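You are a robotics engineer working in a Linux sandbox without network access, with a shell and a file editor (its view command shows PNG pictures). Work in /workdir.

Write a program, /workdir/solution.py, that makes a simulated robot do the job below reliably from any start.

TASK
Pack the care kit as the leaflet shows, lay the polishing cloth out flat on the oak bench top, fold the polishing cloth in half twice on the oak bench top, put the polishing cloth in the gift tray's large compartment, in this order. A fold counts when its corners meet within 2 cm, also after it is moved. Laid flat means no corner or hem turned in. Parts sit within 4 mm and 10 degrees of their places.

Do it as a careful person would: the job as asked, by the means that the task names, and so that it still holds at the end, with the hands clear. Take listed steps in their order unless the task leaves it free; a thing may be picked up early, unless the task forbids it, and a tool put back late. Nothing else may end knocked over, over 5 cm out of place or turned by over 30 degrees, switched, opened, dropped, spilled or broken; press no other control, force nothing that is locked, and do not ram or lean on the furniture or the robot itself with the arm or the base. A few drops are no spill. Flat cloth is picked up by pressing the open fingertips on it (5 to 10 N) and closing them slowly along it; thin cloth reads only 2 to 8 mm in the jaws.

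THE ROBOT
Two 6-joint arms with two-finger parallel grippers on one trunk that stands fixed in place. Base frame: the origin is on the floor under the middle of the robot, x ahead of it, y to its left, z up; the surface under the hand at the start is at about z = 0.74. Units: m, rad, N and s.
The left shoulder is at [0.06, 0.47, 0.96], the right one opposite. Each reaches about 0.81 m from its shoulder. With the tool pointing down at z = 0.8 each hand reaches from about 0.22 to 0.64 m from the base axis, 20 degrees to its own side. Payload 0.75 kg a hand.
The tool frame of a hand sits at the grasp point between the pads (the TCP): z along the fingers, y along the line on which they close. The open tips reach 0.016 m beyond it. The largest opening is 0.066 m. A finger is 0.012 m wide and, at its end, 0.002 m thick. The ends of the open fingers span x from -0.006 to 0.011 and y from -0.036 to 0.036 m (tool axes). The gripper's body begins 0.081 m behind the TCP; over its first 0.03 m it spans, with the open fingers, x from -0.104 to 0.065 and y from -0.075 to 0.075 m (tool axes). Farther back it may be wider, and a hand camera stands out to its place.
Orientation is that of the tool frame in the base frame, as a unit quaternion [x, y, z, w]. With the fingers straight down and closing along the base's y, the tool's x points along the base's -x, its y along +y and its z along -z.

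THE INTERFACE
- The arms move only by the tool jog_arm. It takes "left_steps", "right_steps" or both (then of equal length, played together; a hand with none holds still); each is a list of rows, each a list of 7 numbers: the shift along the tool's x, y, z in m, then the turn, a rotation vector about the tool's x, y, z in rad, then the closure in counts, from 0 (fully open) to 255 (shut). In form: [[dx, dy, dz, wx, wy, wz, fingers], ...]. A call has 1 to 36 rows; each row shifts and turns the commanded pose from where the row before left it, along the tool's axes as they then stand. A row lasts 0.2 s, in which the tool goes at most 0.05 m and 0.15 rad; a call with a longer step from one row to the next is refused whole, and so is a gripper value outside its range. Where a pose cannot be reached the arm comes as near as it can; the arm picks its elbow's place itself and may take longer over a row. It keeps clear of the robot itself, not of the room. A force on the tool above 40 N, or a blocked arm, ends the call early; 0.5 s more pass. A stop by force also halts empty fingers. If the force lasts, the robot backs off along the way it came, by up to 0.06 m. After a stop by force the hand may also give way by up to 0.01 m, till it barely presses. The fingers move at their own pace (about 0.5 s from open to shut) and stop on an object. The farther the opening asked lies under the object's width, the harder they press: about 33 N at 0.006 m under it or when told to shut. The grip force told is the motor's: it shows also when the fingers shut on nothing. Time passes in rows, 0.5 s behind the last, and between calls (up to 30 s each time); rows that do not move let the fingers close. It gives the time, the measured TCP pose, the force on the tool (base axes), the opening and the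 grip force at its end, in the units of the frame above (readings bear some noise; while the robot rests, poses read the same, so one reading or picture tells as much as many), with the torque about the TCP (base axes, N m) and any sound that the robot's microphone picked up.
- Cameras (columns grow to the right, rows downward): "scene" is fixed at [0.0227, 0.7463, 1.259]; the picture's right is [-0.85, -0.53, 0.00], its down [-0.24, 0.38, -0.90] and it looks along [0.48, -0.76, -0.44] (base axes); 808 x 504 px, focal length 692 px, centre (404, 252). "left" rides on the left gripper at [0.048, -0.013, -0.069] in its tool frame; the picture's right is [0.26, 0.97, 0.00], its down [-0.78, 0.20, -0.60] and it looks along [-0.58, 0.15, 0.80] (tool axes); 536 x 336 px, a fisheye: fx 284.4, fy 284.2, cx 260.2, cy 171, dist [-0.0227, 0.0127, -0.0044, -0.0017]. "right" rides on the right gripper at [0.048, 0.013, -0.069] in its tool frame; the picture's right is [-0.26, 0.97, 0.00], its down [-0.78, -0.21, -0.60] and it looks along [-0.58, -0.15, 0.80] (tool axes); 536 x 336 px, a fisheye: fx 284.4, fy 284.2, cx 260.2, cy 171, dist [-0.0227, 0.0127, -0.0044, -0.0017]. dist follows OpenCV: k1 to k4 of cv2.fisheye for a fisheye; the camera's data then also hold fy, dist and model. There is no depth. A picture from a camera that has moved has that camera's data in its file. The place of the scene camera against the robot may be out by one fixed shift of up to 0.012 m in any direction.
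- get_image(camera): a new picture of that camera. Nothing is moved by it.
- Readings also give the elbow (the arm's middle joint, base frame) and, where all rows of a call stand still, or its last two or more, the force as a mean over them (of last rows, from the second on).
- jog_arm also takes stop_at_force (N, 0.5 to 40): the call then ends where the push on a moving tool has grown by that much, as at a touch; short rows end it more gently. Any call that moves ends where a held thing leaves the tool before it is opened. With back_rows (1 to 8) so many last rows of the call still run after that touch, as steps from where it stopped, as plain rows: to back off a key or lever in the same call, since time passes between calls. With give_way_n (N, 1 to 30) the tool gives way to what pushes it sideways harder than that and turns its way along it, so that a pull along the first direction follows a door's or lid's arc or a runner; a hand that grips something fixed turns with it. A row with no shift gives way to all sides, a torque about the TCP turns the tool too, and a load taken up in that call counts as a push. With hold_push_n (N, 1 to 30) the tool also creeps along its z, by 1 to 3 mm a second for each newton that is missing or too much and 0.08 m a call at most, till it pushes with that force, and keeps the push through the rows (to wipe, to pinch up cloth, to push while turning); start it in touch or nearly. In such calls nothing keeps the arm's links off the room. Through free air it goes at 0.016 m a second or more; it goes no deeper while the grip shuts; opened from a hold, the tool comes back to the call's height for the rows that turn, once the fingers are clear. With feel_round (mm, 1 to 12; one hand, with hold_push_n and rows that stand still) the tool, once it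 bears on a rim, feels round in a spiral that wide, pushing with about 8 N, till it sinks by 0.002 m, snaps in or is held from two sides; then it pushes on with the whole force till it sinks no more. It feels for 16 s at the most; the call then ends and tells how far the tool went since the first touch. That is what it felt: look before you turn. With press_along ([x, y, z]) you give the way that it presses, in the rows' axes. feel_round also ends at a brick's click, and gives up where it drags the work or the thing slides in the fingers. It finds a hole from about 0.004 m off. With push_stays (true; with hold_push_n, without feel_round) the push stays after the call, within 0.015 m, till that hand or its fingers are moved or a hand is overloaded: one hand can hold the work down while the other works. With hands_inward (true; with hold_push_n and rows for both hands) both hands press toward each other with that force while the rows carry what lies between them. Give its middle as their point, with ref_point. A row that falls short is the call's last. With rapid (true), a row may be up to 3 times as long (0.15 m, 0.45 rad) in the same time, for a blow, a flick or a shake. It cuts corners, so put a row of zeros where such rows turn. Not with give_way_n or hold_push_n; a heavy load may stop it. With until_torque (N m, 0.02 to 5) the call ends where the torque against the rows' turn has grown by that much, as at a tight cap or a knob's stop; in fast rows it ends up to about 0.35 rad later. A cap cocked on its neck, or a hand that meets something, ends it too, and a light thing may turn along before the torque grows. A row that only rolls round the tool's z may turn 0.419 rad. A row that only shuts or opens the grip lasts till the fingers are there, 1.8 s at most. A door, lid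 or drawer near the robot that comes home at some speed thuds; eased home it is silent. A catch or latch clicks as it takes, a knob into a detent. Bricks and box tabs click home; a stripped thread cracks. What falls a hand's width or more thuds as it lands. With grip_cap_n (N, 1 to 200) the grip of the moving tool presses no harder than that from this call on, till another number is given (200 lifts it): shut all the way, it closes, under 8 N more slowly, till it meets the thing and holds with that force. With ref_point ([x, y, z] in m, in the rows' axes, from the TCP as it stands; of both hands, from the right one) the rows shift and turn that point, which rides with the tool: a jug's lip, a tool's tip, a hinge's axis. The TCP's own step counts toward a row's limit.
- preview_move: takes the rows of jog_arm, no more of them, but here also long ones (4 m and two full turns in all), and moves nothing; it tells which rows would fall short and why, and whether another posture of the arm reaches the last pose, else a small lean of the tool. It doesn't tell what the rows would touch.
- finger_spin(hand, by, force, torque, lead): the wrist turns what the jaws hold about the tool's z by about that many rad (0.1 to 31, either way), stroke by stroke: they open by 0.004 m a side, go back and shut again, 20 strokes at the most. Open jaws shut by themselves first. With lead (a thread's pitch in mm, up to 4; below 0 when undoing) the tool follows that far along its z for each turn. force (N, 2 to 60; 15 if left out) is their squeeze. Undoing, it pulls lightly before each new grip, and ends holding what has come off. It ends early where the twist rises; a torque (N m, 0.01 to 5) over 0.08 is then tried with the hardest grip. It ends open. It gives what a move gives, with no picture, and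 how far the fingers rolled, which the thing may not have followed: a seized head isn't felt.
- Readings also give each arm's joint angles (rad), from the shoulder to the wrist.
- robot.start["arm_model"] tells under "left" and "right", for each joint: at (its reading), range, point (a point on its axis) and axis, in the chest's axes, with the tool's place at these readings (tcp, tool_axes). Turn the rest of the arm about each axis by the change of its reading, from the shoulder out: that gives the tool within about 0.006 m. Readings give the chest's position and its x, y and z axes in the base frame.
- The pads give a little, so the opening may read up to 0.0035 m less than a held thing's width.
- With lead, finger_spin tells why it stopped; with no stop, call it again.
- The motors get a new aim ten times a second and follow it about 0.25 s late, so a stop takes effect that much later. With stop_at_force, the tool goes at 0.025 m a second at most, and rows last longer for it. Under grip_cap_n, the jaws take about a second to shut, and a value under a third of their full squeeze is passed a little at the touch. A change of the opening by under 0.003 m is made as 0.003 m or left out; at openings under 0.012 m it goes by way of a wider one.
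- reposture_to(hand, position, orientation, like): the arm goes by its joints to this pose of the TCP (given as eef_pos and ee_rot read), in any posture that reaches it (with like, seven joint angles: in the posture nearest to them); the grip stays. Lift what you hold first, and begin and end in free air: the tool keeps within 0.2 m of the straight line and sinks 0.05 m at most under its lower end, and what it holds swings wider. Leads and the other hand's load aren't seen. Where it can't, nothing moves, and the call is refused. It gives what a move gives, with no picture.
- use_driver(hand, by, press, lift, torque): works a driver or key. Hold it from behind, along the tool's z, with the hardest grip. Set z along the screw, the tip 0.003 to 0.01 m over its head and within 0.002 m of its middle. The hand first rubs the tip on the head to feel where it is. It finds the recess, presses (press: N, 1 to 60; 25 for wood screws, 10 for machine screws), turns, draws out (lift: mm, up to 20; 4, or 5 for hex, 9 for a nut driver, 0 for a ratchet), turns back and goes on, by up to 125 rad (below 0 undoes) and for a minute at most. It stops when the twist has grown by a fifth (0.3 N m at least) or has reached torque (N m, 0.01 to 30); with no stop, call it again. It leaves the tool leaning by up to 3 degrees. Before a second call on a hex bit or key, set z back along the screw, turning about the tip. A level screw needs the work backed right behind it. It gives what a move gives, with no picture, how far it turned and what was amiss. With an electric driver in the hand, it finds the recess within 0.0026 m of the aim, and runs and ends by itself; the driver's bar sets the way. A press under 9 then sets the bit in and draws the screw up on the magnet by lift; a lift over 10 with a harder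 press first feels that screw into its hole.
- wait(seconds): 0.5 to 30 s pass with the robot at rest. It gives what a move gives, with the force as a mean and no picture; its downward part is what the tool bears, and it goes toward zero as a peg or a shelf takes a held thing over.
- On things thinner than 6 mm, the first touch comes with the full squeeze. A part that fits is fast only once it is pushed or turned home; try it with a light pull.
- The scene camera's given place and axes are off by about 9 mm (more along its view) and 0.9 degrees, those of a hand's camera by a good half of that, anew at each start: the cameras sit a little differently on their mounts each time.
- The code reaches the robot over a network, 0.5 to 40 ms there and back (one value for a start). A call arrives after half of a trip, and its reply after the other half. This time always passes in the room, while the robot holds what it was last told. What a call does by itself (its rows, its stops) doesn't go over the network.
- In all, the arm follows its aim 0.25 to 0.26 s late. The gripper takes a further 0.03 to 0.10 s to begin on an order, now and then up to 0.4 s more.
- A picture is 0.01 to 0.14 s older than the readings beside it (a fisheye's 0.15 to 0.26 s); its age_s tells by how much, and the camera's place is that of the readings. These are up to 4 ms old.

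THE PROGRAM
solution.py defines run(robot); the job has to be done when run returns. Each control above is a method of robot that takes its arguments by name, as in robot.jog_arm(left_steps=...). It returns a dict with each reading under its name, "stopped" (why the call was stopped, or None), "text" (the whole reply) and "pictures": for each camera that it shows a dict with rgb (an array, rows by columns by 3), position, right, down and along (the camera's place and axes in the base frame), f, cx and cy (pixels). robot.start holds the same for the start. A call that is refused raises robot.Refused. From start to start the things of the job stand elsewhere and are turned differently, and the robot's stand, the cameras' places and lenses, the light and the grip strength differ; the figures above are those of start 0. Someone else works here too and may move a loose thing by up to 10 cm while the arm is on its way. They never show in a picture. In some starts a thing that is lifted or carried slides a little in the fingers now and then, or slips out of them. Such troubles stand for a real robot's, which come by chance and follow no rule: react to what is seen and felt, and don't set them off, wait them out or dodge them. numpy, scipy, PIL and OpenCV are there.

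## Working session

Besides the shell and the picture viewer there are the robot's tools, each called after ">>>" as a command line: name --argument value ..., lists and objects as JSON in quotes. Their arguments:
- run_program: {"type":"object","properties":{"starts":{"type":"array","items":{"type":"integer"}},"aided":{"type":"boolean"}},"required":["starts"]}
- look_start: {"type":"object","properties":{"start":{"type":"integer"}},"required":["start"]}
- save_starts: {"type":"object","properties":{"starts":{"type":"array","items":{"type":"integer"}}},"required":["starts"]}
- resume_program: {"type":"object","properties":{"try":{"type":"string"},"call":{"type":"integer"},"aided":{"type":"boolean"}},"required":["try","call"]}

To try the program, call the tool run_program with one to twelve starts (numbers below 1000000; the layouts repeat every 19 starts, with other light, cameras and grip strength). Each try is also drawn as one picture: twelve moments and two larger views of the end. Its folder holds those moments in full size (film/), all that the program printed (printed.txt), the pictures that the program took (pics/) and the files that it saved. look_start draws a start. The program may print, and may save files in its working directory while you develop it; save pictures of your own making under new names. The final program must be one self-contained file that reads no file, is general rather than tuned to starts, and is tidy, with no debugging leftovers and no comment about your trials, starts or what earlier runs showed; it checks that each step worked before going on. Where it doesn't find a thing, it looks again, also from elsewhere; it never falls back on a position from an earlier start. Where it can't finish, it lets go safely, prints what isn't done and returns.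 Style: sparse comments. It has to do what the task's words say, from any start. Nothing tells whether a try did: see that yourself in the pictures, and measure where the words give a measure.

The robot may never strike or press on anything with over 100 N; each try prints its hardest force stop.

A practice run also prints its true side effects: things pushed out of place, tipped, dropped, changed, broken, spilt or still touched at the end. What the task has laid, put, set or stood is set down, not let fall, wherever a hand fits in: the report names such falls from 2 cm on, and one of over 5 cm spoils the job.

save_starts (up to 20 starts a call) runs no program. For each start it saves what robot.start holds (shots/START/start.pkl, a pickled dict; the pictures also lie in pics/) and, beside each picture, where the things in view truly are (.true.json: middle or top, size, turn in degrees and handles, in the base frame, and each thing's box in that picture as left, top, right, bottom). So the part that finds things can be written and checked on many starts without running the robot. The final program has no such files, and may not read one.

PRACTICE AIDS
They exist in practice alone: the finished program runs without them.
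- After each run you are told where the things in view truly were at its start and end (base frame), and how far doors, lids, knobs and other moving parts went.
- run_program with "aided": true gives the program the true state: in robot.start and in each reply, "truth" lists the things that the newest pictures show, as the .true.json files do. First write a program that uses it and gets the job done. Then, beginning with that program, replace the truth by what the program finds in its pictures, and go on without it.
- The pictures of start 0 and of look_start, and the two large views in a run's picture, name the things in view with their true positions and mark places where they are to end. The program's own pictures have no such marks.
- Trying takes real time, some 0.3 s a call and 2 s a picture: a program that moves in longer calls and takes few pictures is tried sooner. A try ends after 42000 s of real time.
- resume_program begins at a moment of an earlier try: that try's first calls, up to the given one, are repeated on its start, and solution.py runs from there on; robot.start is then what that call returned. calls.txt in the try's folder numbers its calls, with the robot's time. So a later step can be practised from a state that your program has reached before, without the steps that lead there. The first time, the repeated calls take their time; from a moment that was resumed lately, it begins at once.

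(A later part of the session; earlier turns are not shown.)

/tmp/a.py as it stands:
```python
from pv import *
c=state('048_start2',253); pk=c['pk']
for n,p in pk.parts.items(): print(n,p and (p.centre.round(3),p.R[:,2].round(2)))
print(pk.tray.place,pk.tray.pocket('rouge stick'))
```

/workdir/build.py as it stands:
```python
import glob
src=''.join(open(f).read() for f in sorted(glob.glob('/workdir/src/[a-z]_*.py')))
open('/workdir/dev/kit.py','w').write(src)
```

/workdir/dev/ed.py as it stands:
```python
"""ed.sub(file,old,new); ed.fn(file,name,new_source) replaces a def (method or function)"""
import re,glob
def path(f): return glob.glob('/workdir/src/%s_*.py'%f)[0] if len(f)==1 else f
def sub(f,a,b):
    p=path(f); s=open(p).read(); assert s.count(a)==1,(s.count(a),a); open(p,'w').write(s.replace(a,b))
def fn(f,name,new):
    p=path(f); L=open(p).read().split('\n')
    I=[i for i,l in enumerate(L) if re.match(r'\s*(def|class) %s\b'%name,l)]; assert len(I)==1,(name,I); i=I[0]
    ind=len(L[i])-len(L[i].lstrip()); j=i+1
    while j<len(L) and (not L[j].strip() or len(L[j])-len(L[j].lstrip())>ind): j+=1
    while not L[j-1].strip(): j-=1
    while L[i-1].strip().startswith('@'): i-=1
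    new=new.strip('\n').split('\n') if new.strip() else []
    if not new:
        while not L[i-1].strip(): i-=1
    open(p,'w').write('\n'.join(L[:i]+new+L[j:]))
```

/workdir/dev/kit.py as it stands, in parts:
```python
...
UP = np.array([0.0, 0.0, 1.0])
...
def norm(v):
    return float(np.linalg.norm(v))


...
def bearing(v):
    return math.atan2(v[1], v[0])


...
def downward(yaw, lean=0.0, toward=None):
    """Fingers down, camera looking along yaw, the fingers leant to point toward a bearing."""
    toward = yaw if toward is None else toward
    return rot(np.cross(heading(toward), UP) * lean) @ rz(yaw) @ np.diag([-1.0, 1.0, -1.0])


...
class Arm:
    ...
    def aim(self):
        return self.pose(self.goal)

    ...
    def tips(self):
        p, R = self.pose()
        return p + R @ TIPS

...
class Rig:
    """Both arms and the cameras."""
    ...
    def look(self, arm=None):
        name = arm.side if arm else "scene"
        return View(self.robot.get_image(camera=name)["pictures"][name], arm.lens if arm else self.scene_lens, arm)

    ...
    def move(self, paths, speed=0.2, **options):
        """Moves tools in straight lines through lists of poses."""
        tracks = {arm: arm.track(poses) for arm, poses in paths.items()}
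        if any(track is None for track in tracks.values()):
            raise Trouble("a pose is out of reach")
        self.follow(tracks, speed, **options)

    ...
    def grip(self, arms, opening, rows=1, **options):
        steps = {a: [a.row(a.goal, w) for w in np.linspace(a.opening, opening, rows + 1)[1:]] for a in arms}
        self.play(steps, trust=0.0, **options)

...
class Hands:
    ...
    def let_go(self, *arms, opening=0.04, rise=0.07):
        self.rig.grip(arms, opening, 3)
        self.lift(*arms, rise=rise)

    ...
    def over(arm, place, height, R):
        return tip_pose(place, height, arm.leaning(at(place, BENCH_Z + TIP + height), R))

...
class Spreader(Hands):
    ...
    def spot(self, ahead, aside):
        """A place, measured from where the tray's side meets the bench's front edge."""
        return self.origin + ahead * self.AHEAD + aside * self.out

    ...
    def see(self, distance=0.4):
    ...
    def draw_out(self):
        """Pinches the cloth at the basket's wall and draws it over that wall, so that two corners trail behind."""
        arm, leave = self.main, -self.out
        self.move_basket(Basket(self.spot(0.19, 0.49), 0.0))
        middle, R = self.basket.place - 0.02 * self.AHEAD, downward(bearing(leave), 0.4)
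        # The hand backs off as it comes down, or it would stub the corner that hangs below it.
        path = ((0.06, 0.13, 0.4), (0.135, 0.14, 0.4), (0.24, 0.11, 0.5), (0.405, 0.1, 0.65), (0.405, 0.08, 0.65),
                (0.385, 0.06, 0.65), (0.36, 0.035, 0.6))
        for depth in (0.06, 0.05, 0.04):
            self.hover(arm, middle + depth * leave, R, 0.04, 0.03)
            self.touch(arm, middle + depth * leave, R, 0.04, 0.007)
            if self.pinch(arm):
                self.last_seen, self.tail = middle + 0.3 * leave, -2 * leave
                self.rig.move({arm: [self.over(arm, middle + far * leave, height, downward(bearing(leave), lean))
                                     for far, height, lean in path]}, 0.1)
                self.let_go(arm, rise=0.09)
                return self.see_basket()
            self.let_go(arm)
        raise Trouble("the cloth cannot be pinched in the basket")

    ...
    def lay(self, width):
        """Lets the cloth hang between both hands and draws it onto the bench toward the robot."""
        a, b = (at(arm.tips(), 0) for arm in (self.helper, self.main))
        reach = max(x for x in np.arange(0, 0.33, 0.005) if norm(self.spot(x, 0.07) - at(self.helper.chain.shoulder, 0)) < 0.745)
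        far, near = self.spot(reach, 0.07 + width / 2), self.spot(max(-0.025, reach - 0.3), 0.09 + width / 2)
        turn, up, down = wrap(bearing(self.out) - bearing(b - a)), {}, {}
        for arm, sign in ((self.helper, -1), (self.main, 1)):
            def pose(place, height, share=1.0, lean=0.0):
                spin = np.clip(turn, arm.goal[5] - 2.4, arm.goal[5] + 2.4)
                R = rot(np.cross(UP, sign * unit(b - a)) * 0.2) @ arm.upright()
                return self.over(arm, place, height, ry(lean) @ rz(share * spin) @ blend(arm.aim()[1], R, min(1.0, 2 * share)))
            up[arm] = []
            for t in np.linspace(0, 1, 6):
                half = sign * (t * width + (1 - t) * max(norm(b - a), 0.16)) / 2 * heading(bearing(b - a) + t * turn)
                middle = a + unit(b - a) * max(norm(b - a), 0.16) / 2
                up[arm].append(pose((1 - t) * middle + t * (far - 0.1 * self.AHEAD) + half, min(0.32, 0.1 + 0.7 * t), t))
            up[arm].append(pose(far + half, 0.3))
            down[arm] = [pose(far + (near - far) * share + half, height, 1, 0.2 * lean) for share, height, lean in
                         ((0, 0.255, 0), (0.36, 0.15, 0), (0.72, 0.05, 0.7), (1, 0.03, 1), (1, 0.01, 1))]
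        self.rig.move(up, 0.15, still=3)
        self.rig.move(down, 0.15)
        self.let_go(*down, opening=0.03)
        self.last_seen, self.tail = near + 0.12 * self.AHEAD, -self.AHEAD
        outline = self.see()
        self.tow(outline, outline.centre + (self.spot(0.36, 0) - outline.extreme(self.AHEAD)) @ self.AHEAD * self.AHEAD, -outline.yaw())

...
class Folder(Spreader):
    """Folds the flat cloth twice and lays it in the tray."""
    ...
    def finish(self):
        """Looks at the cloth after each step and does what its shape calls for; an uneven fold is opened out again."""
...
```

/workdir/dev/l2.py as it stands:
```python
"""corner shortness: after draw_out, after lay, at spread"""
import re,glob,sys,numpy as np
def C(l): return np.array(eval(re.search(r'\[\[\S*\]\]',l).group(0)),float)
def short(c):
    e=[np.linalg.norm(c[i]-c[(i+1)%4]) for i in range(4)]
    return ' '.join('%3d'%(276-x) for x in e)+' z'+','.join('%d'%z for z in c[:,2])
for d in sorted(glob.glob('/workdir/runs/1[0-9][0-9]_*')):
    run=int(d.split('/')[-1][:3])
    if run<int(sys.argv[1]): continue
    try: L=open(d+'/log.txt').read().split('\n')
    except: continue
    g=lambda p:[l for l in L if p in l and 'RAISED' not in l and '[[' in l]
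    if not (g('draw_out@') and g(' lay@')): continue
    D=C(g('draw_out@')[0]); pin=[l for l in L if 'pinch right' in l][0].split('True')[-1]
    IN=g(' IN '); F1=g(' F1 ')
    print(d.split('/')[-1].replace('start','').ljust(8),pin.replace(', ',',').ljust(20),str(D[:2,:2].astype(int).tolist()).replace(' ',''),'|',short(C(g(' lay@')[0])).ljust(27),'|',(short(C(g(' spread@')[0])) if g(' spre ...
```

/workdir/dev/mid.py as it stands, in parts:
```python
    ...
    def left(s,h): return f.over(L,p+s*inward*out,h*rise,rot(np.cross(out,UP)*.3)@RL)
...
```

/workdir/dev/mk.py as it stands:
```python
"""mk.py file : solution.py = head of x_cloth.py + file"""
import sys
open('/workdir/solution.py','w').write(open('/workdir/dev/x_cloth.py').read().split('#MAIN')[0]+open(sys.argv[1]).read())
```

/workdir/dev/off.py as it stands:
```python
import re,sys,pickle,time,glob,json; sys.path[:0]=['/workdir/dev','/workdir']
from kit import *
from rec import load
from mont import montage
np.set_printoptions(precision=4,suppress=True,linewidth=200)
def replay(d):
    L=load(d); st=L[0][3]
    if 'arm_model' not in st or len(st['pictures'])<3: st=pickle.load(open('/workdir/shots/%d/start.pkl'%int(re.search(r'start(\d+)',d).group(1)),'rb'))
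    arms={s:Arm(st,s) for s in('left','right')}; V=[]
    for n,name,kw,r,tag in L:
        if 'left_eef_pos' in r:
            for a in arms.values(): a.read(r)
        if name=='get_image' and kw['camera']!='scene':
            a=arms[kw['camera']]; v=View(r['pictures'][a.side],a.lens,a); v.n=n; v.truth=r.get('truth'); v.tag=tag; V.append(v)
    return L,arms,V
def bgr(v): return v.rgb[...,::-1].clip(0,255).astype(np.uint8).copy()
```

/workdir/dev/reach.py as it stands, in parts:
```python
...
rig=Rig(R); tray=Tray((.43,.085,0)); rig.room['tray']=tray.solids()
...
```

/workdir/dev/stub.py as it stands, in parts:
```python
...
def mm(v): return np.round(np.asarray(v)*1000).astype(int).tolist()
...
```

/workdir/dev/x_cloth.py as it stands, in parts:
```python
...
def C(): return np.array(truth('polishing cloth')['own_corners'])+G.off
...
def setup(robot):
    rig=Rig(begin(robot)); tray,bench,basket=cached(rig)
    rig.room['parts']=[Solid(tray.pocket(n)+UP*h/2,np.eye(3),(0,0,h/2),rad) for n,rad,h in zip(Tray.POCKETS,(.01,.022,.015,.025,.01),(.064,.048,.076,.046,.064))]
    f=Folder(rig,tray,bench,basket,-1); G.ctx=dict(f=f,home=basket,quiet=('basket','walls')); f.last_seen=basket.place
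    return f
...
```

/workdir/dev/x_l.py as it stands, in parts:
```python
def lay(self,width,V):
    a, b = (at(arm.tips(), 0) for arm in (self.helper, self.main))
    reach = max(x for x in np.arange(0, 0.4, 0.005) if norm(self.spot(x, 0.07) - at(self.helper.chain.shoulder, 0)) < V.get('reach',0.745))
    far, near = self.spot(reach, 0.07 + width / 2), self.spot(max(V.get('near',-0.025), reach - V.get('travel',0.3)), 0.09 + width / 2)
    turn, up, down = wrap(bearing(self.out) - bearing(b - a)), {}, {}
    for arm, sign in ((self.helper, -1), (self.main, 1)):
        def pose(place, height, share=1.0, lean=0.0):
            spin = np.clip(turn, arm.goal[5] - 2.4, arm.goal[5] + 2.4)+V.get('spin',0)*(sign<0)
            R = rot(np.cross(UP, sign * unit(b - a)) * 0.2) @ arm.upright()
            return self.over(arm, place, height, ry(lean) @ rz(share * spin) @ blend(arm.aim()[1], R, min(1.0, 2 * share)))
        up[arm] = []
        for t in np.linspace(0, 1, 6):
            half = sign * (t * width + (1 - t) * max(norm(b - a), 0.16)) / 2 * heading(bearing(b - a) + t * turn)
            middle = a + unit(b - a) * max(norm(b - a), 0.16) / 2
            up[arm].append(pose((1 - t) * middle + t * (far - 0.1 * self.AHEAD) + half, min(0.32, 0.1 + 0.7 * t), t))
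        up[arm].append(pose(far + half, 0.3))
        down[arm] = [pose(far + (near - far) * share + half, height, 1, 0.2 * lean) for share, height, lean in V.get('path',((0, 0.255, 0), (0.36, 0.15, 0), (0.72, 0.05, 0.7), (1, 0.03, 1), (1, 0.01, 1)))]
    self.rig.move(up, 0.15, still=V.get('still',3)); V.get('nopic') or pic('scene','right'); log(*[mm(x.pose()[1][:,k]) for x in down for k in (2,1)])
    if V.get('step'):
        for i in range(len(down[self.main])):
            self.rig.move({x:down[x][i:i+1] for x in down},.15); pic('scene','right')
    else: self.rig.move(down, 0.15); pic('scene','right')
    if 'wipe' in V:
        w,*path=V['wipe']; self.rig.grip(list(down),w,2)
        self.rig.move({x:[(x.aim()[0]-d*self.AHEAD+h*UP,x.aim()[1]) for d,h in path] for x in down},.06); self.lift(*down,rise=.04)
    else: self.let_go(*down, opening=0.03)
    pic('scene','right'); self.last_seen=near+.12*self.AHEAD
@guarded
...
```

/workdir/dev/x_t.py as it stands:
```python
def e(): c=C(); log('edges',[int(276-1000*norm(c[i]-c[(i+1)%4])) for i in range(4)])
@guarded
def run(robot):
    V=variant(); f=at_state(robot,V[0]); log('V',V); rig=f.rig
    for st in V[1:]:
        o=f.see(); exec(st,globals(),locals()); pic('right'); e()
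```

```bash
cd /workdir/dev; cat ../runs/{138,139,140}*/log.txt | grep -v " V \| pic " | cut -c1-170
```

```text
  98  199  see@89  share 0.88 c[361, -220] short 23  w30.4/65.9 [[513,-343,1],[471,-89,1],[232,-90,-11],[236,-357,11]] 0.92
 103  212  tow@98   w30.4/12.1 [[534,-533,1],[497,-278,1],[241,-281,1],[257,-551,10]] 0.98
 104  212  edges [18, 19, 5, -1]
 110  221  see@104  share 0.93 c[376, -404] short 18  w30.4/65.9 [[534,-533,1],[497,-278,1],[241,-281,1],[257,-551,10]] 0.98
 115  234  tow@110   w30.4/12.1 [[642,-362,1],[618,-106,1],[359,-99,1],[366,-368,10]] 0.98
 116  234  edges [18, 16, 6, 0]
 106  218  see@98  share 0.92 c[366, -216] short 21  w30.2/66.0 [[509,-349,1],[485,-91,1],[227,-93,9],[228,-350,3]] 0.95
 111  230  tow@106   w30.2/11.4 [[529,-544,1],[511,-286,1],[254,-272,3],[250,-542,6]] 0.99
 112  230  edges [17, 18, 5, -3]
 118  244  see@112  share 0.93 c[388, -406] short 17  w30.2/65.9 [[529,-544,1],[511,-286,1],[254,-272,3],[250,-542,6]] 0.99
 123  256  tow@118   w30.2/12.3 [[625,-376,1],[633,-112,1],[372,-92,2],[361,-360,6]] 0.98
 124  256  edges [11, 14, 7, 11]
 109  231  see@103  share 0.88 c[359, -218] short 31  w30.5/66.1 [[507,-346,1],[456,-88,1],[226,-88,-1],[227,-353,4]] 0.94
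 114  244  tow@109   w30.5/12.0 [[525,-536,1],[490,-274,1],[240,-274,5],[246,-544,4]] 0.98
 115  244  edges [11, 25, 5, -3]
 121  252  see@115  share 0.92 c[378, -404] short 22  w30.5/65.8 [[525,-536,1],[490,-274,1],[240,-274,5],[246,-544,4]] 0.98
 126  265  tow@121   w30.5/11.8 [[636,-366,1],[614,-102,1],[354,-101,1],[362,-369,4]] 0.99
 127  265  edges [11, 15, 7, 1]
```

```bash
cd /workdir/dev; python3 - <<'EOF'
from ed import *
sub('l',"self.spot(max(-0.025, reach - 0.3), 0.09 + width / 2)","self.spot(max(0.24 - self.origin[0], reach - 0.3), 0.09 + width / 2)")
sub('l',"""        self.let_go(*down, opening=0.03)
""","""        # The fingers leave toward the robot, which wipes out the hem that was rolled up between them.
        self.rig.grip(down, 0.014, 2)
        self.rig.move({arm: [(p - 0.022 * self.AHEAD + rise * UP, R) for rise in (0, 0.07)] for arm in down for p, R in [arm.aim()]}, 0.06)
""")
sub('l',"""        path = ((0.06, 0.13, 0.4), (0.135, 0.14, 0.4), (0.24, 0.11, 0.5), (0.405, 0.1, 0.65), (0.405, 0.08, 0.65),
                (0.385, 0.06, 0.65), (0.36, 0.035, 0.6))
""","""        path = ((0.06, 0, 0.13, 0.4), (0.135, 0, 0.14, 0.4), (0.24, 0, 0.11, 0.5), (0.405, -0.01, 0.1, 0.65), (0.405, -0.005, 0.08, 0.65),
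                (0.385, 0.015, 0.06, 0.65), (0.36, 0.035, 0.035, 0.6))
""")
sub('l',"""self.over(arm, middle + far * leave, height, downward(bearing(leave), lean))
                                     for far, height, lean in path]""","""self.over(arm, middle + far * leave + ahead * self.AHEAD, height, downward(bearing(leave), lean))
                                     for far, ahead, height, lean in path]""")
EOF
cat > x_u.py <<'EOF'
_mv=Rig.move
def mv(s,paths,*a,**k):
    _mv(s,paths,*a,**k)
    if G.rec.tag=='lay' and k.get('still')==3: s.look(s.right); c=C(); log('HANG',mm(c[1]-s.left.tips()),mm(c[0]-s.right.tips()),mm(norm(c[1]-c[2])),mm(norm(c[1]-c[0])))
Rig.move=mv
_lay=Folder.lay
def lay(s,w): _lay(s,w); s.see(); raise SystemError('stop')
Folder.lay=lay
@guarded
def run(robot):
    setup(robot).finish()
EOF
python3 ../build.py; python3 a.py 'pair|lay|draw' | tail; python3 mk.py x_u.py; python3 smoke.py 116_start4 2>&1 | tail -3; cat smoke.py
```

```text
5 pair(0.062, 0.69, 0.02) {'trunk': 4}
5 pair(0.062, 0.69, 0.1) {'trunk': 4}
5 pair(0.11, 0.69, 0.02) {'trunk': 4}
5 pair(0.11, 0.69, 0.1) {'trunk': 4}
 110  241   spread@4 RAISED SystemError('stop')
 110  241  finish@0 RAISED SystemError('stop')
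 110  241  EXC SystemError('stop') [('run', 69), ('finish', 2441), ('spread', 2206), ('open_out', 2156), ('lay', 65)]
"""smoke.py run : plays solution.py against the recorded replies of a run (by kind of call, in order)"""
import sys,os,shutil; sys.path[:0]=['/workdir/dev']
from rec import load
L=load('/workdir/runs/'+sys.argv[1]); d='/workdir/tmp/smoke_'+sys.argv[1].split('_')[1]; shutil.rmtree(d,ignore_errors=True); os.makedirs(d); os.chdir(d)
N=int(sys.argv[2]) if len(sys.argv)>2 else 10**6
class R:
    start=L[0][3]; i=0
    class Refused(Exception): pass
    def __getattr__(s,name):
        def call(**kw):
            for j in range(s.i+1,min(N,len(L))):
                if L[j][1]==name and L[j][2].get('camera')==kw.get('camera'): s.i=j; return L[j][3]
            raise SystemError('end of record')
        return call
g={}; exec(compile(open('/workdir/solution.py').read(),'solution.py','exec'),g); g['Arm'].astray=lambda s:False; g['run'](R())
if os.path.exists('log.txt'): os.system("grep -v see@ log.txt | tail -4 | cut -c1-170")
```

>>> run_program --starts '[0,2,3,5,6,9,11,12,13,14,15,18]' --aided true

```text
start 0: the program ran to its end; ended at 221 s after 117 calls; force stops 0; side effects: care basket was pushed out of place; picture: runs/141_start0/film.png
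truly, at the start (base frame, m): silver dip jar middle [0.445, 0.251, 0.772], turned 136.0 degrees; gem wash bottle middle [0.594, 0.18, 0.755], turned -173.0 degrees; rouge stick middle [0.316, 0.266, 0.78], turned 77.0 degrees; polish stick middle [0.387, 0.24, 0.78], turned 2.0 degrees; buffing block middle [0.367, 0.295, 0.771], turned 167.0 degrees; polishing cloth middle [0.572, -0.428, 0.759], its own corners [[0.676, -0.353, 0.781], [0.496, -0.334, 0.745], [0.464, -0.491, 0.745], [0.646, -0.5, 0.747]], 40% lying open; oak bench top top [0.645, 0.085, 0.74], turned -90.0 degrees; gift tray's large compartment top [0.396, 0.085, 0.745], turned -90.0 degrees; care goods board middle [0.44, 0.265, 0.744], turned -90.0 degrees; gift tray middle [0.43, 0.085, 0.753], turned -90.0 degrees; care kit leaflet middle [0.77, 0.198, 0.873], turned -87.0 degrees
truly, at the end (base frame, m): silver dip jar middle [0.445, 0.251, 0.772], turned 136.0 degrees; gem wash bottle middle [0.594, 0.18, 0.755], turned -173.0 degrees; rouge stick middle [0.316, 0.266, 0.78], turned 77.0 degrees; polish stick middle [0.387, 0.24, 0.78], turned 2.0 degrees; buffing block middle [0.367, 0.295, 0.771], turned 167.0 degrees; polishing cloth middle [0.465, -0.21, 0.742], its own corners [[0.608, -0.354, 0.741], [0.604, -0.078, 0.744], [0.329, -0.076, 0.743], [0.33, -0.341, 0.745]], 99% lying open; oak bench top top [0.645, 0.085, 0.74], turned -90.0 degrees; gift tray's large compartment top [0.396, 0.085, 0.745], turned -90.0 degrees; gift tray middle [0.43, 0.085, 0.753], turned -90.0 degrees; care goods board middle [0.44, 0.265, 0.744], turned -90.0 degrees

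start 2: the program ran to its end; ended at 217 s after 112 calls; force stops 0; side effects: care basket was pushed out of place; picture: runs/141_start2/film.png
truly, at the start (base frame, m): silver dip jar middle [0.404, 0.24, 0.772], turned 163.0 degrees; gem wash bottle middle [0.562, 0.265, 0.786], turned -90.0 degrees; rouge stick middle [0.507, 0.265, 0.78], turned -90.0 degrees; polish stick middle [0.352, 0.351, 0.75], turned -180.0 degrees; buffing block middle [0.305, 0.242, 0.771], turned -4.0 degrees; polishing cloth middle [0.484, -0.341, 0.759], its own corners [[0.559, -0.238, 0.781], [0.382, -0.275, 0.745], [0.4, -0.434, 0.745], [0.576, -0.387, 0.747]], 41% lying open; oak bench top top [0.645, 0.085, 0.74], turned -90.0 degrees; gift tray's large compartment top [0.396, 0.085, 0.745], turned -90.0 degrees; gift tray middle [0.43, 0.085, 0.753], turned -90.0 degrees; care goods board middle [0.44, 0.265, 0.744], turned -90.0 degrees; small basket middle [0.48, -0.34, 0.77], turned -84.0 degrees
truly, at the end (base frame, m): silver dip jar middle [0.404, 0.24, 0.772], turned 163.0 degrees; gem wash bottle middle [0.562, 0.265, 0.786], turned -90.0 degrees; rouge stick middle [0.507, 0.265, 0.78], turned -90.0 degrees; polish stick middle [0.352, 0.351, 0.75], turned -180.0 degrees; buffing block middle [0.305, 0.242, 0.771], turned -4.0 degrees; polishing cloth middle [0.467, -0.218, 0.742], its own corners [[0.611, -0.357, 0.741], [0.607, -0.084, 0.741], [0.334, -0.086, 0.741], [0.331, -0.354, 0.743]], 100% lying open; oak bench top top [0.645, 0.085, 0.74], turned -90.0 degrees; gift tray's large compartment top [0.396, 0.085, 0.745], turned -90.0 degrees; care goods board middle [0.44, 0.265, 0.744], turned -90.0 degrees; gift tray middle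 [0.43, 0.085, 0.753], turned -90.0 degrees; teal t-shirt middle [0.627, 0.63, 0.766], its own corners (two of the hem, then the upper outer ends) [[0.604, 0.685, 0.746], [0.651, 0.66, 0.742], [0.593, 0.621, 0.741], [0.773, 0.632, 0.747]], the middle of its top edge [0.665, 0.591, 0.742], 20% lying open

start 3: the program ran to its end; ended at 222 s after 112 calls; force stops 0; side effects: care basket was pushed out of place; picture: runs/141_start3/film.png
truly, at the start (base frame, m): silver dip jar middle [0.446, 0.293, 0.772], turned 47.0 degrees; gem wash bottle middle [0.625, 0.213, 0.778], turned 59.0 degrees; rouge stick middle [0.556, 0.27, 0.78], turned -42.0 degrees; polish stick middle [0.342, 0.206, 0.77], turned -174.0 degrees; buffing block middle [0.355, 0.333, 0.751], turned 110.0 degrees; polishing cloth middle [0.482, -0.459, 0.759], its own corners [[0.591, -0.393, 0.781], [0.413, -0.36, 0.745], [0.369, -0.514, 0.745], [0.55, -0.537, 0.747]], 40% lying open; oak bench top top [0.645, 0.085, 0.74], turned -90.0 degrees; gift tray's large compartment top [0.396, 0.085, 0.745], turned -90.0 degrees; gift tray middle [0.43, 0.085, 0.753], turned -90.0 degrees; small basket middle [0.479, -0.457, 0.77], turned -106.0 degrees; teal t-shirt middle [0.627, 0.63, 0.766], its own corners (two of the hem, then the upper outer ends) [[0.604, 0.685, 0.746], [0.651, 0.66, 0.742], [0.593, 0.621, 0.741], [0.773, 0.632, 0.747]], the middle of its top edge [0.665, 0.591, 0.742], 20% lying open
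truly, at the end (base frame, m): silver dip jar middle [0.446, 0.293, 0.772], turned 47.0 degrees; gem wash bottle middle [0.625, 0.213, 0.778], turned 59.0 degrees; rouge stick middle [0.556, 0.27, 0.78], turned -42.0 degrees; polish stick middle [0.342, 0.206, 0.77], turned -174.0 degrees; buffing block middle [0.355, 0.333, 0.751], turned 110.0 degrees; polishing cloth middle [0.456, -0.21, 0.742], its own corners [[0.601, -0.35, 0.741], [0.593, -0.076, 0.743], [0.317, -0.084, 0.751], [0.323, -0.348, 0.747]], 98% lying open; oak bench top top [0.645, 0.085, 0.74], turned -90.0 degrees; gift tray's large compartment top [0.396, 0.085, 0.745], turned -90.0 degrees; care goods board middle [0.44, 0.265, 0.744], turned -90.0 degrees; gift tray middle [0.43, 0.085, 0.753], turned -90.0 degrees; teal t-shirt middle [0.627, 0.63, 0.766], its own corners (two of the hem, then the upper outer ends) [[0.604, 0.685, 0.746], [0.651, 0.66, 0.742], [0.593, 0.621, 0.741], [0.773, 0.632, 0.747]], the middle of its top edge [0.665, 0.591, 0.742], 20% lying open

start 5: the program ran to its end; ended at 231 s after 112 calls; force stops 0; side effects: care basket was pushed out of place; picture: runs/141_start5/film.png
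truly, at the start (base frame, m): silver dip jar middle [0.326, 0.266, 0.772], turned 96.0 degrees; gem wash bottle middle [0.583, 0.298, 0.786], turned 19.0 degrees; rouge stick middle [0.394, 0.249, 0.78], turned 176.0 degrees; polish stick middle [0.406, 0.348, 0.75], turned 2.0 degrees; buffing block middle [0.524, 0.285, 0.771], turned 37.0 degrees; polishing cloth middle [0.583, -0.443, 0.759], its own corners [[0.709, -0.42, 0.781], [0.555, -0.325, 0.745], [0.458, -0.453, 0.745], [0.619, -0.54, 0.747]], 41% lying open; oak bench top top [0.645, 0.085, 0.74], turned -90.0 degrees; gift tray's large compartment top [0.396, 0.085, 0.745], turned -90.0 degrees; care goods board middle [0.453, 0.269, 0.744], turned -88.0 degrees; gift tray middle [0.43, 0.085, 0.753], turned -90.0 degrees; care kit leaflet middle [0.785, 0.101, 0.873], turned -94.0 degrees
truly, at the end (base frame, m): silver dip jar middle [0.326, 0.266, 0.772], turned 96.0 degrees; gem wash bottle middle [0.583, 0.298, 0.786], turned 19.0 degrees; rouge stick middle [0.394, 0.249, 0.78], turned 176.0 degrees; polish stick middle [0.406, 0.348, 0.75], turned 2.0 degrees; buffing block middle [0.524, 0.285, 0.771], turned 37.0 degrees; polishing cloth middle [0.471, -0.227, 0.742], its own corners [[0.611, -0.372, 0.741], [0.614, -0.098, 0.741], [0.334, -0.09, 0.744], [0.336, -0.358, 0.751]], 100% lying open; oak bench top top [0.645, 0.085, 0.74], turned -90.0 degrees; gift tray's large compartment top [0.396, 0.085, 0.745], turned -90.0 degrees; care goods board middle [0.453, 0.269, 0.744], turned -88.0 degrees; gift tray middle [0.43, 0.085, 0.753], turned -90.0 degrees; teal t-shirt middle [0.627, 0.63, 0.766], its own corners (two of the hem, then the upper outer ends) [[0.604, 0.685, 0.746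], [0.651, 0.66, 0.742], [0.593, 0.621, 0.741], [0.773, 0.632, 0.747]], the middle of its top edge [0.665, 0.591, 0.742], 20% lying open

start 6: the program ran to its end; ended at 218 s after 110 calls; force stops 0; side effects: care basket was pushed out of place; picture: runs/141_start6/film.png
truly, at the start (base frame, m): silver dip jar middle [0.398, 0.268, 0.772], turned -91.0 degrees; gem wash bottle middle [0.582, 0.235, 0.757], turned -102.0 degrees; rouge stick middle [0.452, 0.318, 0.772], turned 114.0 degrees; polish stick middle [0.323, 0.208, 0.768], turned 129.0 degrees; buffing block middle [0.283, 0.32, 0.768], turned -52.0 degrees; polishing cloth middle [0.525, -0.379, 0.759], its own corners [[0.608, -0.282, 0.781], [0.429, -0.306, 0.745], [0.435, -0.466, 0.745], [0.614, -0.431, 0.747]], 40% lying open; oak bench top top [0.595, 0.085, 0.74], turned -90.0 degrees; gift tray's large compartment top [0.346, 0.085, 0.745], turned -90.0 degrees; gift tray middle [0.38, 0.085, 0.753], turned -90.0 degrees; care goods board middle [0.394, 0.268, 0.744], turned -91.0 degrees; care kit leaflet middle [0.736, 0.131, 0.873], turned -79.0 degrees; small basket middle [0.522, -0.378, 0.77], turned -88.0 degrees
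truly, at the end (base frame, m): silver dip jar middle [0.398, 0.268, 0.772], turned -91.0 degrees; gem wash bottle middle [0.582, 0.235, 0.757], turned -102.0 degrees; rouge stick middle [0.452, 0.318, 0.772], turned 114.0 degrees; polish stick middle [0.323, 0.208, 0.768], turned 129.0 degrees; buffing block middle [0.283, 0.32, 0.768], turned -52.0 degrees; polishing cloth middle [0.454, -0.223, 0.742], its own corners [[0.596, -0.367, 0.742], [0.595, -0.092, 0.741], [0.324, -0.092, 0.754], [0.318, -0.353, 0.753]], 98% lying open; oak bench top top [0.595, 0.085, 0.74], turned -90.0 degrees; gift tray's large compartment top [0.346, 0.085, 0.745], turned -90.0 degrees; care goods board middle [0.394, 0.268, 0.744], turned -91.0 degrees; gift tray middle [0.38, 0.085, 0.753], turned -90.0 degrees

start 9: the program ran to its end; ended at 237 s after 117 calls; force stops 0; side effects: care basket was pushed out of place; picture: runs/141_start9/film.png
truly, at the start (base frame, m): silver dip jar middle [0.3, 0.265, 0.772], turned 167.0 degrees; gem wash bottle middle [0.578, 0.233, 0.786], turned 119.0 degrees; rouge stick middle [0.497, 0.294, 0.78], turned 12.0 degrees; polish stick middle [0.57, 0.353, 0.75], turned 1.0 degrees; buffing block middle [0.378, 0.333, 0.751], turned -90.0 degrees; polishing cloth middle [0.506, -0.325, 0.759], its own corners [[0.587, -0.226, 0.781], [0.408, -0.253, 0.745], [0.416, -0.413, 0.745], [0.595, -0.376, 0.747]], 40% lying open; oak bench top top [0.645, 0.085, 0.74], turned -90.0 degrees; gift tray's large compartment top [0.395, 0.085, 0.745], turned -90.0 degrees; gift tray middle [0.43, 0.085, 0.753], turned -90.0 degrees; care goods board middle [0.44, 0.265, 0.744], turned -90.0 degrees; small basket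 middle [0.502, -0.324, 0.77], turned -87.0 degrees; care kit leaflet middle [0.78, 0.054, 0.873], turned -105.0 degrees
truly, at the end (base frame, m): silver dip jar middle [0.3, 0.265, 0.772], turned 167.0 degrees; gem wash bottle middle [0.578, 0.233, 0.786], turned 119.0 degrees; rouge stick middle [0.497, 0.294, 0.78], turned 12.0 degrees; polish stick middle [0.57, 0.353, 0.75], turned 1.0 degrees; buffing block middle [0.378, 0.333, 0.751], turned -90.0 degrees; polishing cloth middle [0.463, -0.208, 0.742], its own corners [[0.606, -0.351, 0.741], [0.604, -0.076, 0.743], [0.327, -0.074, 0.742], [0.327, -0.346, 0.744]], 100% lying open; oak bench top top [0.645, 0.085, 0.74], turned -90.0 degrees; gift tray's large compartment top [0.395, 0.085, 0.745], turned -90.0 degrees; care goods board middle [0.44, 0.265, 0.744], turned -90.0 degrees; gift tray middle [0.43, 0.085, 0.753], turned -90.0 degrees

start 11: the program ran to its end; ended at 220 s after 110 calls; force stops 0; side effects: care basket was pushed out of place; picture: runs/141_start11/film.png
truly, at the start (base frame, m): silver dip jar middle [0.448, 0.317, 0.768], turned -91.0 degrees; gem wash bottle middle [0.508, 0.237, 0.786], turned 137.0 degrees; rouge stick middle [0.498, 0.298, 0.78], turned -154.0 degrees; polish stick middle [0.386, 0.204, 0.771], turned -105.0 degrees; buffing block middle [0.285, 0.256, 0.768], turned -104.0 degrees; polishing cloth middle [0.662, -0.487, 0.759], its own corners [[0.778, -0.434, 0.781], [0.604, -0.381, 0.745], [0.543, -0.529, 0.745], [0.72, -0.572, 0.747]], 41% lying open; oak bench top top [0.645, 0.085, 0.74], turned -90.0 degrees; gift tray's large compartment top [0.395, 0.085, 0.745], turned -90.0 degrees; care goods board middle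 [0.448, 0.265, 0.744], turned -88.0 degrees; gift tray middle [0.43, 0.085, 0.753], turned -90.0 degrees
truly, at the end (base frame, m): silver dip jar middle [0.448, 0.317, 0.768], turned -91.0 degrees; gem wash bottle middle [0.508, 0.237, 0.786], turned 137.0 degrees; rouge stick middle [0.498, 0.298, 0.78], turned -154.0 degrees; polish stick middle [0.386, 0.204, 0.771], turned -105.0 degrees; buffing block middle [0.285, 0.256, 0.768], turned -104.0 degrees; polishing cloth middle [0.458, -0.212, 0.742], its own corners [[0.609, -0.347, 0.741], [0.574, -0.085, 0.741], [0.315, -0.088, 0.745], [0.33, -0.354, 0.747]], 99% lying open; oak bench top top [0.645, 0.085, 0.74], turned -90.0 degrees; gift tray's large compartment top [0.395, 0.085, 0.745], turned -90.0 degrees; care goods board middle [0.448, 0.265, 0.744], turned -88.0 degrees; gift tray middle [0.43, 0.085, 0.753], turned -90.0 degrees; teal t-shirt middle [0.627, 0.631, 0.766], its own corners (two of the hem, then the upper outer ends) [[0.604, 0.686, 0.746], [0.65, 0.66, 0.742], [0.593, 0.621, 0.741], [0.773, 0.632, 0.747]], the middle of its top edge [0.665, 0.591, 0.742], 20% lying open

start 12: the program ran to its end; ended at 251 s after 125 calls; force stops 0; side effects: care basket was pushed out of place; picture: runs/141_start12/film.png
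truly, at the start (base frame, m): silver dip jar middle [0.455, 0.251, 0.772], turned -118.0 degrees; gem wash bottle middle [0.636, 0.231, 0.755], turned -93.0 degrees; rouge stick middle [0.391, 0.206, 0.769], turned 108.0 degrees; polish stick middle [0.277, 0.283, 0.772], turned 47.0 degrees; buffing block middle [0.34, 0.315, 0.768], turned -17.0 degrees; polishing cloth middle [0.513, -0.402, 0.759], its own corners [[0.621, -0.333, 0.781], [0.442, -0.305, 0.745], [0.402, -0.459, 0.745], [0.583, -0.478, 0.747]], 41% lying open; oak bench top top [0.645, 0.085, 0.74], turned -90.0 degrees; gift tray's large compartment top [0.396, 0.085, 0.745], turned -90.0 degrees; care goods board middle [0.44, 0.265, 0.744], turned -90.0 degrees; gift tray middle [0.43, 0.085, 0.753], turned -90.0 degrees; small basket middle [0.51, -0.4, 0.77], turned -105.0 degrees
truly, at the end (base frame, m): silver dip jar middle [0.455, 0.251, 0.772], turned -118.0 degrees; gem wash bottle middle [0.636, 0.231, 0.755], turned -93.0 degrees; rouge stick middle [0.391, 0.206, 0.769], turned 108.0 degrees; polish stick middle [0.277, 0.283, 0.772], turned 47.0 degrees; buffing block middle [0.34, 0.315, 0.768], turned -17.0 degrees; polishing cloth middle [0.46, -0.21, 0.742], its own corners [[0.608, -0.349, 0.741], [0.596, -0.075, 0.744], [0.323, -0.082, 0.75], [0.329, -0.347, 0.748]], 100% lying open; oak bench top top [0.645, 0.085, 0.74], turned -90.0 degrees; gift tray's large compartment top [0.396, 0.085, 0.745], turned -90.0 degrees; care goods board middle [0.44, 0.265, 0.744], turned -90.0 degrees; gift tray middle [0.43, 0.085, 0.753], turned -90.0 degrees

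start 13: the program ran to its end; ended at 218 s after 110 calls; force stops 0; side effects: care basket was pushed out of place; picture: runs/141_start13/film.png
truly, at the start (base frame, m): silver dip jar middle [0.489, 0.235, 0.772], turned 81.0 degrees; gem wash bottle middle [0.398, 0.267, 0.786], turned -148.0 degrees; rouge stick middle [0.336, 0.341, 0.75], turned 180.0 degrees; polish stick middle [0.285, 0.35, 0.75], turned 6.0 degrees; buffing block middle [0.326, 0.265, 0.771], turned -90.0 degrees; polishing cloth middle [0.705, -0.418, 0.759], its own corners [[0.786, -0.319, 0.781], [0.607, -0.347, 0.745], [0.616, -0.507, 0.745], [0.795, -0.469, 0.747]], 40% lying open; oak bench top top [0.645, 0.085, 0.74], turned -90.0 degrees; gift tray's large compartment top [0.396, 0.085, 0.745], turned -90.0 degrees; gift tray middle [0.43, 0.085, 0.753], turned -90.0 degrees; care goods board middle [0.44, 0.265, 0.744], turned -90.0 degrees
truly, at the end (base frame, m): silver dip jar middle [0.489, 0.235, 0.772], turned 81.0 degrees; gem wash bottle middle [0.398, 0.267, 0.786], turned -148.0 degrees; rouge stick middle [0.336, 0.341, 0.75], turned 180.0 degrees; polish stick middle [0.285, 0.35, 0.75], turned 6.0 degrees; buffing block middle [0.326, 0.265, 0.771], turned -90.0 degrees; polishing cloth middle [0.46, -0.238, 0.741], its own corners [[0.601, -0.382, 0.741], [0.602, -0.106, 0.741], [0.323, -0.102, 0.741], [0.322, -0.372, 0.743]], 100% lying open; oak bench top top [0.645, 0.085, 0.74], turned -90.0 degrees; gift tray's large compartment top [0.396, 0.085, 0.745], turned -90.0 degrees; care goods board middle [0.44, 0.265, 0.744], turned -90.0 degrees; gift tray middle [0.43, 0.085, 0.753], turned -90.0 degrees; teal t-shirt middle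 [0.627, 0.63, 0.766], its own corners (two of the hem, then the upper outer ends) [[0.604, 0.685, 0.746], [0.651, 0.66, 0.742], [0.593, 0.621, 0.741], [0.773, 0.632, 0.747]], the middle of its top edge [0.665, 0.591, 0.742], 20% lying open

start 14: the program ran to its end; ended at 227 s after 110 calls; force stops 0; side effects: care basket was pushed out of place; picture: runs/141_start14/film.png
truly, at the start (base frame, m): silver dip jar middle [0.396, 0.267, 0.772], turned -87.0 degrees; gem wash bottle middle [0.567, 0.206, 0.755], turned 38.0 degrees; rouge stick middle [0.412, 0.22, 0.772], turned -92.0 degrees; polish stick middle [0.295, 0.251, 0.78], turned 23.0 degrees; buffing block middle [0.489, 0.278, 0.771], turned -87.0 degrees; polishing cloth middle [0.67, -0.454, 0.759], its own corners [[0.745, -0.351, 0.781], [0.568, -0.389, 0.745], [0.587, -0.548, 0.745], [0.763, -0.5, 0.747]], 39% lying open; oak bench top top [0.595, 0.085, 0.74], turned -90.0 degrees; gift tray's large compartment top [0.346, 0.085, 0.745], turned -90.0 degrees; care goods board middle [0.393, 0.267, 0.744], turned -87.0 degrees; gift tray middle [0.38, 0.085, 0.753], turned -90.0 degrees; care kit leaflet middle [0.716, 0.157, 0.873], turned -87.0 degrees
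truly, at the end (base frame, m): silver dip jar middle [0.396, 0.267, 0.772], turned -87.0 degrees; gem wash bottle middle [0.567, 0.206, 0.755], turned 38.0 degrees; rouge stick middle [0.412, 0.22, 0.772], turned -92.0 degrees; polish stick middle [0.295, 0.251, 0.78], turned 23.0 degrees; buffing block middle [0.489, 0.278, 0.771], turned -87.0 degrees; polishing cloth middle [0.45, -0.204, 0.742], its own corners [[0.589, -0.351, 0.741], [0.586, -0.074, 0.742], [0.321, -0.067, 0.743], [0.312, -0.337, 0.747]], 96% lying open; oak bench top top [0.595, 0.085, 0.74], turned -90.0 degrees; gift tray's large compartment top [0.346, 0.085, 0.745], turned -90.0 degrees; care goods board middle [0.393, 0.267, 0.744], turned -87.0 degrees; gift tray middle [0.38, 0.085, 0.753], turned -90.0 degrees

start 15: the program ran to its end; ended at 232 s after 119 calls; force stops 0; side effects: care basket was pushed out of place; picture: runs/141_start15/film.png
truly, at the start (base frame, m): silver dip jar middle [0.51, 0.313, 0.769], turned 91.0 degrees; gem wash bottle middle [0.389, 0.298, 0.786], turned 175.0 degrees; rouge stick middle [0.514, 0.249, 0.78], turned 118.0 degrees; polish stick middle [0.433, 0.285, 0.78], turned -125.0 degrees; buffing block middle [0.267, 0.323, 0.751], turned -74.0 degrees; polishing cloth middle [0.49, -0.396, 0.759], its own corners [[0.601, -0.333, 0.781], [0.424, -0.295, 0.745], [0.375, -0.447, 0.745], [0.555, -0.476, 0.747]], 40% lying open; oak bench top top [0.645, 0.085, 0.74], turned -90.0 degrees; gift tray's large compartment top [0.396, 0.085, 0.745], turned -90.0 degrees; care goods board middle [0.443, 0.276, 0.744], turned -99.0 degrees; gift tray middle [0.43, 0.085, 0.753], turned -90.0 degrees; small basket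 middle [0.487, -0.394, 0.77], turned -108.0 degrees; care kit leaflet middle [0.792, 0.153, 0.873], turned -107.0 degrees
truly, at the end (base frame, m): silver dip jar middle [0.51, 0.313, 0.769], turned 91.0 degrees; gem wash bottle middle [0.389, 0.298, 0.786], turned 175.0 degrees; rouge stick middle [0.514, 0.249, 0.78], turned 118.0 degrees; polish stick middle [0.433, 0.285, 0.78], turned -125.0 degrees; buffing block middle [0.267, 0.323, 0.751], turned -74.0 degrees; polishing cloth middle [0.463, -0.218, 0.742], its own corners [[0.608, -0.36, 0.741], [0.602, -0.086, 0.743], [0.328, -0.084, 0.742], [0.329, -0.349, 0.751]], 99% lying open; oak bench top top [0.645, 0.085, 0.74], turned -90.0 degrees; gift tray's large compartment top [0.396, 0.085, 0.745], turned -90.0 degrees; care goods board middle [0.443, 0.276, 0.744], turned -99.0 degrees; gift tray middle [0.43, 0.085, 0.753], turned -90.0 degrees; teal t-shirt middle [0.627, 0.63, 0.766], its own corners (two of the hem, then the upper outer ends) [[0.604, 0.685, 0.746], [0.651, 0.66, 0.742], [0.593, 0.621, 0.741], [0.773, 0.632, 0.747]], the middle of its top edge [0.665, 0.591, 0.742], 20% lying open

start 18: the program ran to its end; ended at 225 s after 112 calls; force stops 0; side effects: care basket was pushed out of place; picture: runs/141_start18/film.png
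truly, at the start (base frame, m): silver dip jar middle [0.404, 0.25, 0.772], turned -83.0 degrees; gem wash bottle middle [0.462, 0.25, 0.786], turned 39.0 degrees; rouge stick middle [0.344, 0.35, 0.75], turned -1.0 degrees; polish stick middle [0.411, 0.314, 0.772], turned 106.0 degrees; buffing block middle [0.3, 0.213, 0.764], turned 91.0 degrees; polishing cloth middle [0.632, -0.434, 0.759], its own corners [[0.709, -0.332, 0.781], [0.531, -0.367, 0.745], [0.547, -0.526, 0.745], [0.723, -0.481, 0.747]], 41% lying open; oak bench top top [0.645, 0.085, 0.74], turned -90.0 degrees; gift tray's large compartment top [0.396, 0.085, 0.745], turned -90.0 degrees; care goods board middle [0.44, 0.265, 0.744], turned -90.0 degrees; gift tray middle [0.43, 0.085, 0.753], turned -90.0 degrees
truly, at the end (base frame, m): silver dip jar middle [0.404, 0.25, 0.772], turned -83.0 degrees; gem wash bottle middle [0.462, 0.25, 0.786], turned 39.0 degrees; rouge stick middle [0.344, 0.35, 0.75], turned -1.0 degrees; polish stick middle [0.411, 0.314, 0.772], turned 106.0 degrees; buffing block middle [0.3, 0.213, 0.764], turned 91.0 degrees; polishing cloth middle [0.464, -0.225, 0.741], its own corners [[0.604, -0.37, 0.741], [0.608, -0.094, 0.742], [0.33, -0.091, 0.744], [0.324, -0.356, 0.744]], 100% lying open; oak bench top top [0.645, 0.085, 0.74], turned -90.0 degrees; gift tray's large compartment top [0.396, 0.085, 0.745], turned -90.0 degrees; care goods board middle [0.44, 0.265, 0.744], turned -90.0 degrees; gift tray middle [0.43, 0.085, 0.753], turned -90.0 degrees; teal t-shirt middle [0.627, 0.63, 0.766], its own corners (two of the hem, then the upper outer ends) [[0.604, 0.685, 0.746], [0.651, 0.66, 0.742], [0.593, 0.621, 0.741], [0.773, 0.632, 0.747]],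 the middle of its top edge [0.665, 0.591, 0.742], 20% lying open
```

```bash
cd /workdir/dev; python3 l2.py 141 | cut -c1-90; grep HANG ../runs/141*/log.txt | cut -c9-; python3 z2.py 6 1 .06 'draw_out@:0:1,turn@:0:1' 141_{0,2,3,5,6,9,11,12,13,14,15,18}
```

```text
141_0     3.4 [-72,15,-23]    [[377,-189],[382,-117]] |   0   0  10  -2 z1,4,3,5    |     
141_11    3.4 [-66,26,-23]    [[439,-201],[414,-81]] |  11  16   9  -3 z1,1,5,7    |      
141_12    3.1 [-63,26,-27]    [[452,-188],[421,-82]] |   1   2  10  -3 z1,4,10,8   |      
141_13    3.1 [-66,24,-22]    [[451,-196],[405,-90]] |   0  -3   5  -3 z1,1,1,3    |      
141_14    3.4 [-76,24,-23]    [[406,-212],[404,-88]] |  -1  10   5  -1 z1,2,3,7    |      
141_15    3.2 [-72,29,-24]    [[463,-180],[412,-97]] |   1   1  10  -3 z1,3,2,11   |      
141_18    3.2 [-74,26,-25]    [[443,-184],[422,-84]] |   0  -2  10  -4 z1,2,4,4    |      
141_2     3.1 [-70,25,-25]    [[423,-212],[408,-85]] |   2   2   7  -4 z1,1,1,3    |      
141_3     4.4 [-66,29,-21]    [[464,-163],[382,-119]] |   1   0  11  -2 z1,3,11,7   |     
141_5     3.2 [-45,23,-26]    [[381,-193],[411,-93]] |   1  -4   7   0 z1,1,4,11   |      
141_6     3.9 [-68,19,-25]    [[372,-192],[417,-102]] |   0   4  14  -2 z2,1,14,13  |     
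141_9     3.1 [-64,30,-22]    [[404,-205],[417,-69]] |   0  -1   3  -3 z1,3,2,4    |      
141_start0/log.txt:  96  182      HANG [19, 21, -258] [9, -26, -259] 255 266
141_start11/log.txt:  85  174      HANG [-22, -11, -242] [27, 14, -265] 232 200
141_start12/log.txt: 102  208      HANG [-33, 13, -245] [13, -4, -270] 234 239
141_start13/log.txt:  87  175      HANG [0, -10, -278] [6, -50, -255] 267 268
141_start14/log.txt:  87  185      HANG [-43, 9, -233] [-12, 35, -276] 222 202
141_start15/log.txt:  94  187      HANG [-8, 16, -267] [22, -20, -267] 257 257
141_start18/log.txt:  87  178      HANG [6, 9, -270] [5, -39, -256] 260 267
141_start2/log.txt:  87  172      HANG [-38, 9, -259] [2, 1, -274] 246 234
141_start3/log.txt:  87  176      HANG [-23, 18, -247] [20, -14, -266] 238 256
141_start5/log.txt:  89  188      HANG [25, 11, -270] [-3, -21, -270] 256 250
141_start6/log.txt:  87  176      HANG [24, 24, -243] [4, 1, -269] 242 244
141_start9/log.txt:  94  195      HANG [-6, 37, -256] [0, 5, -281] 248 255
```

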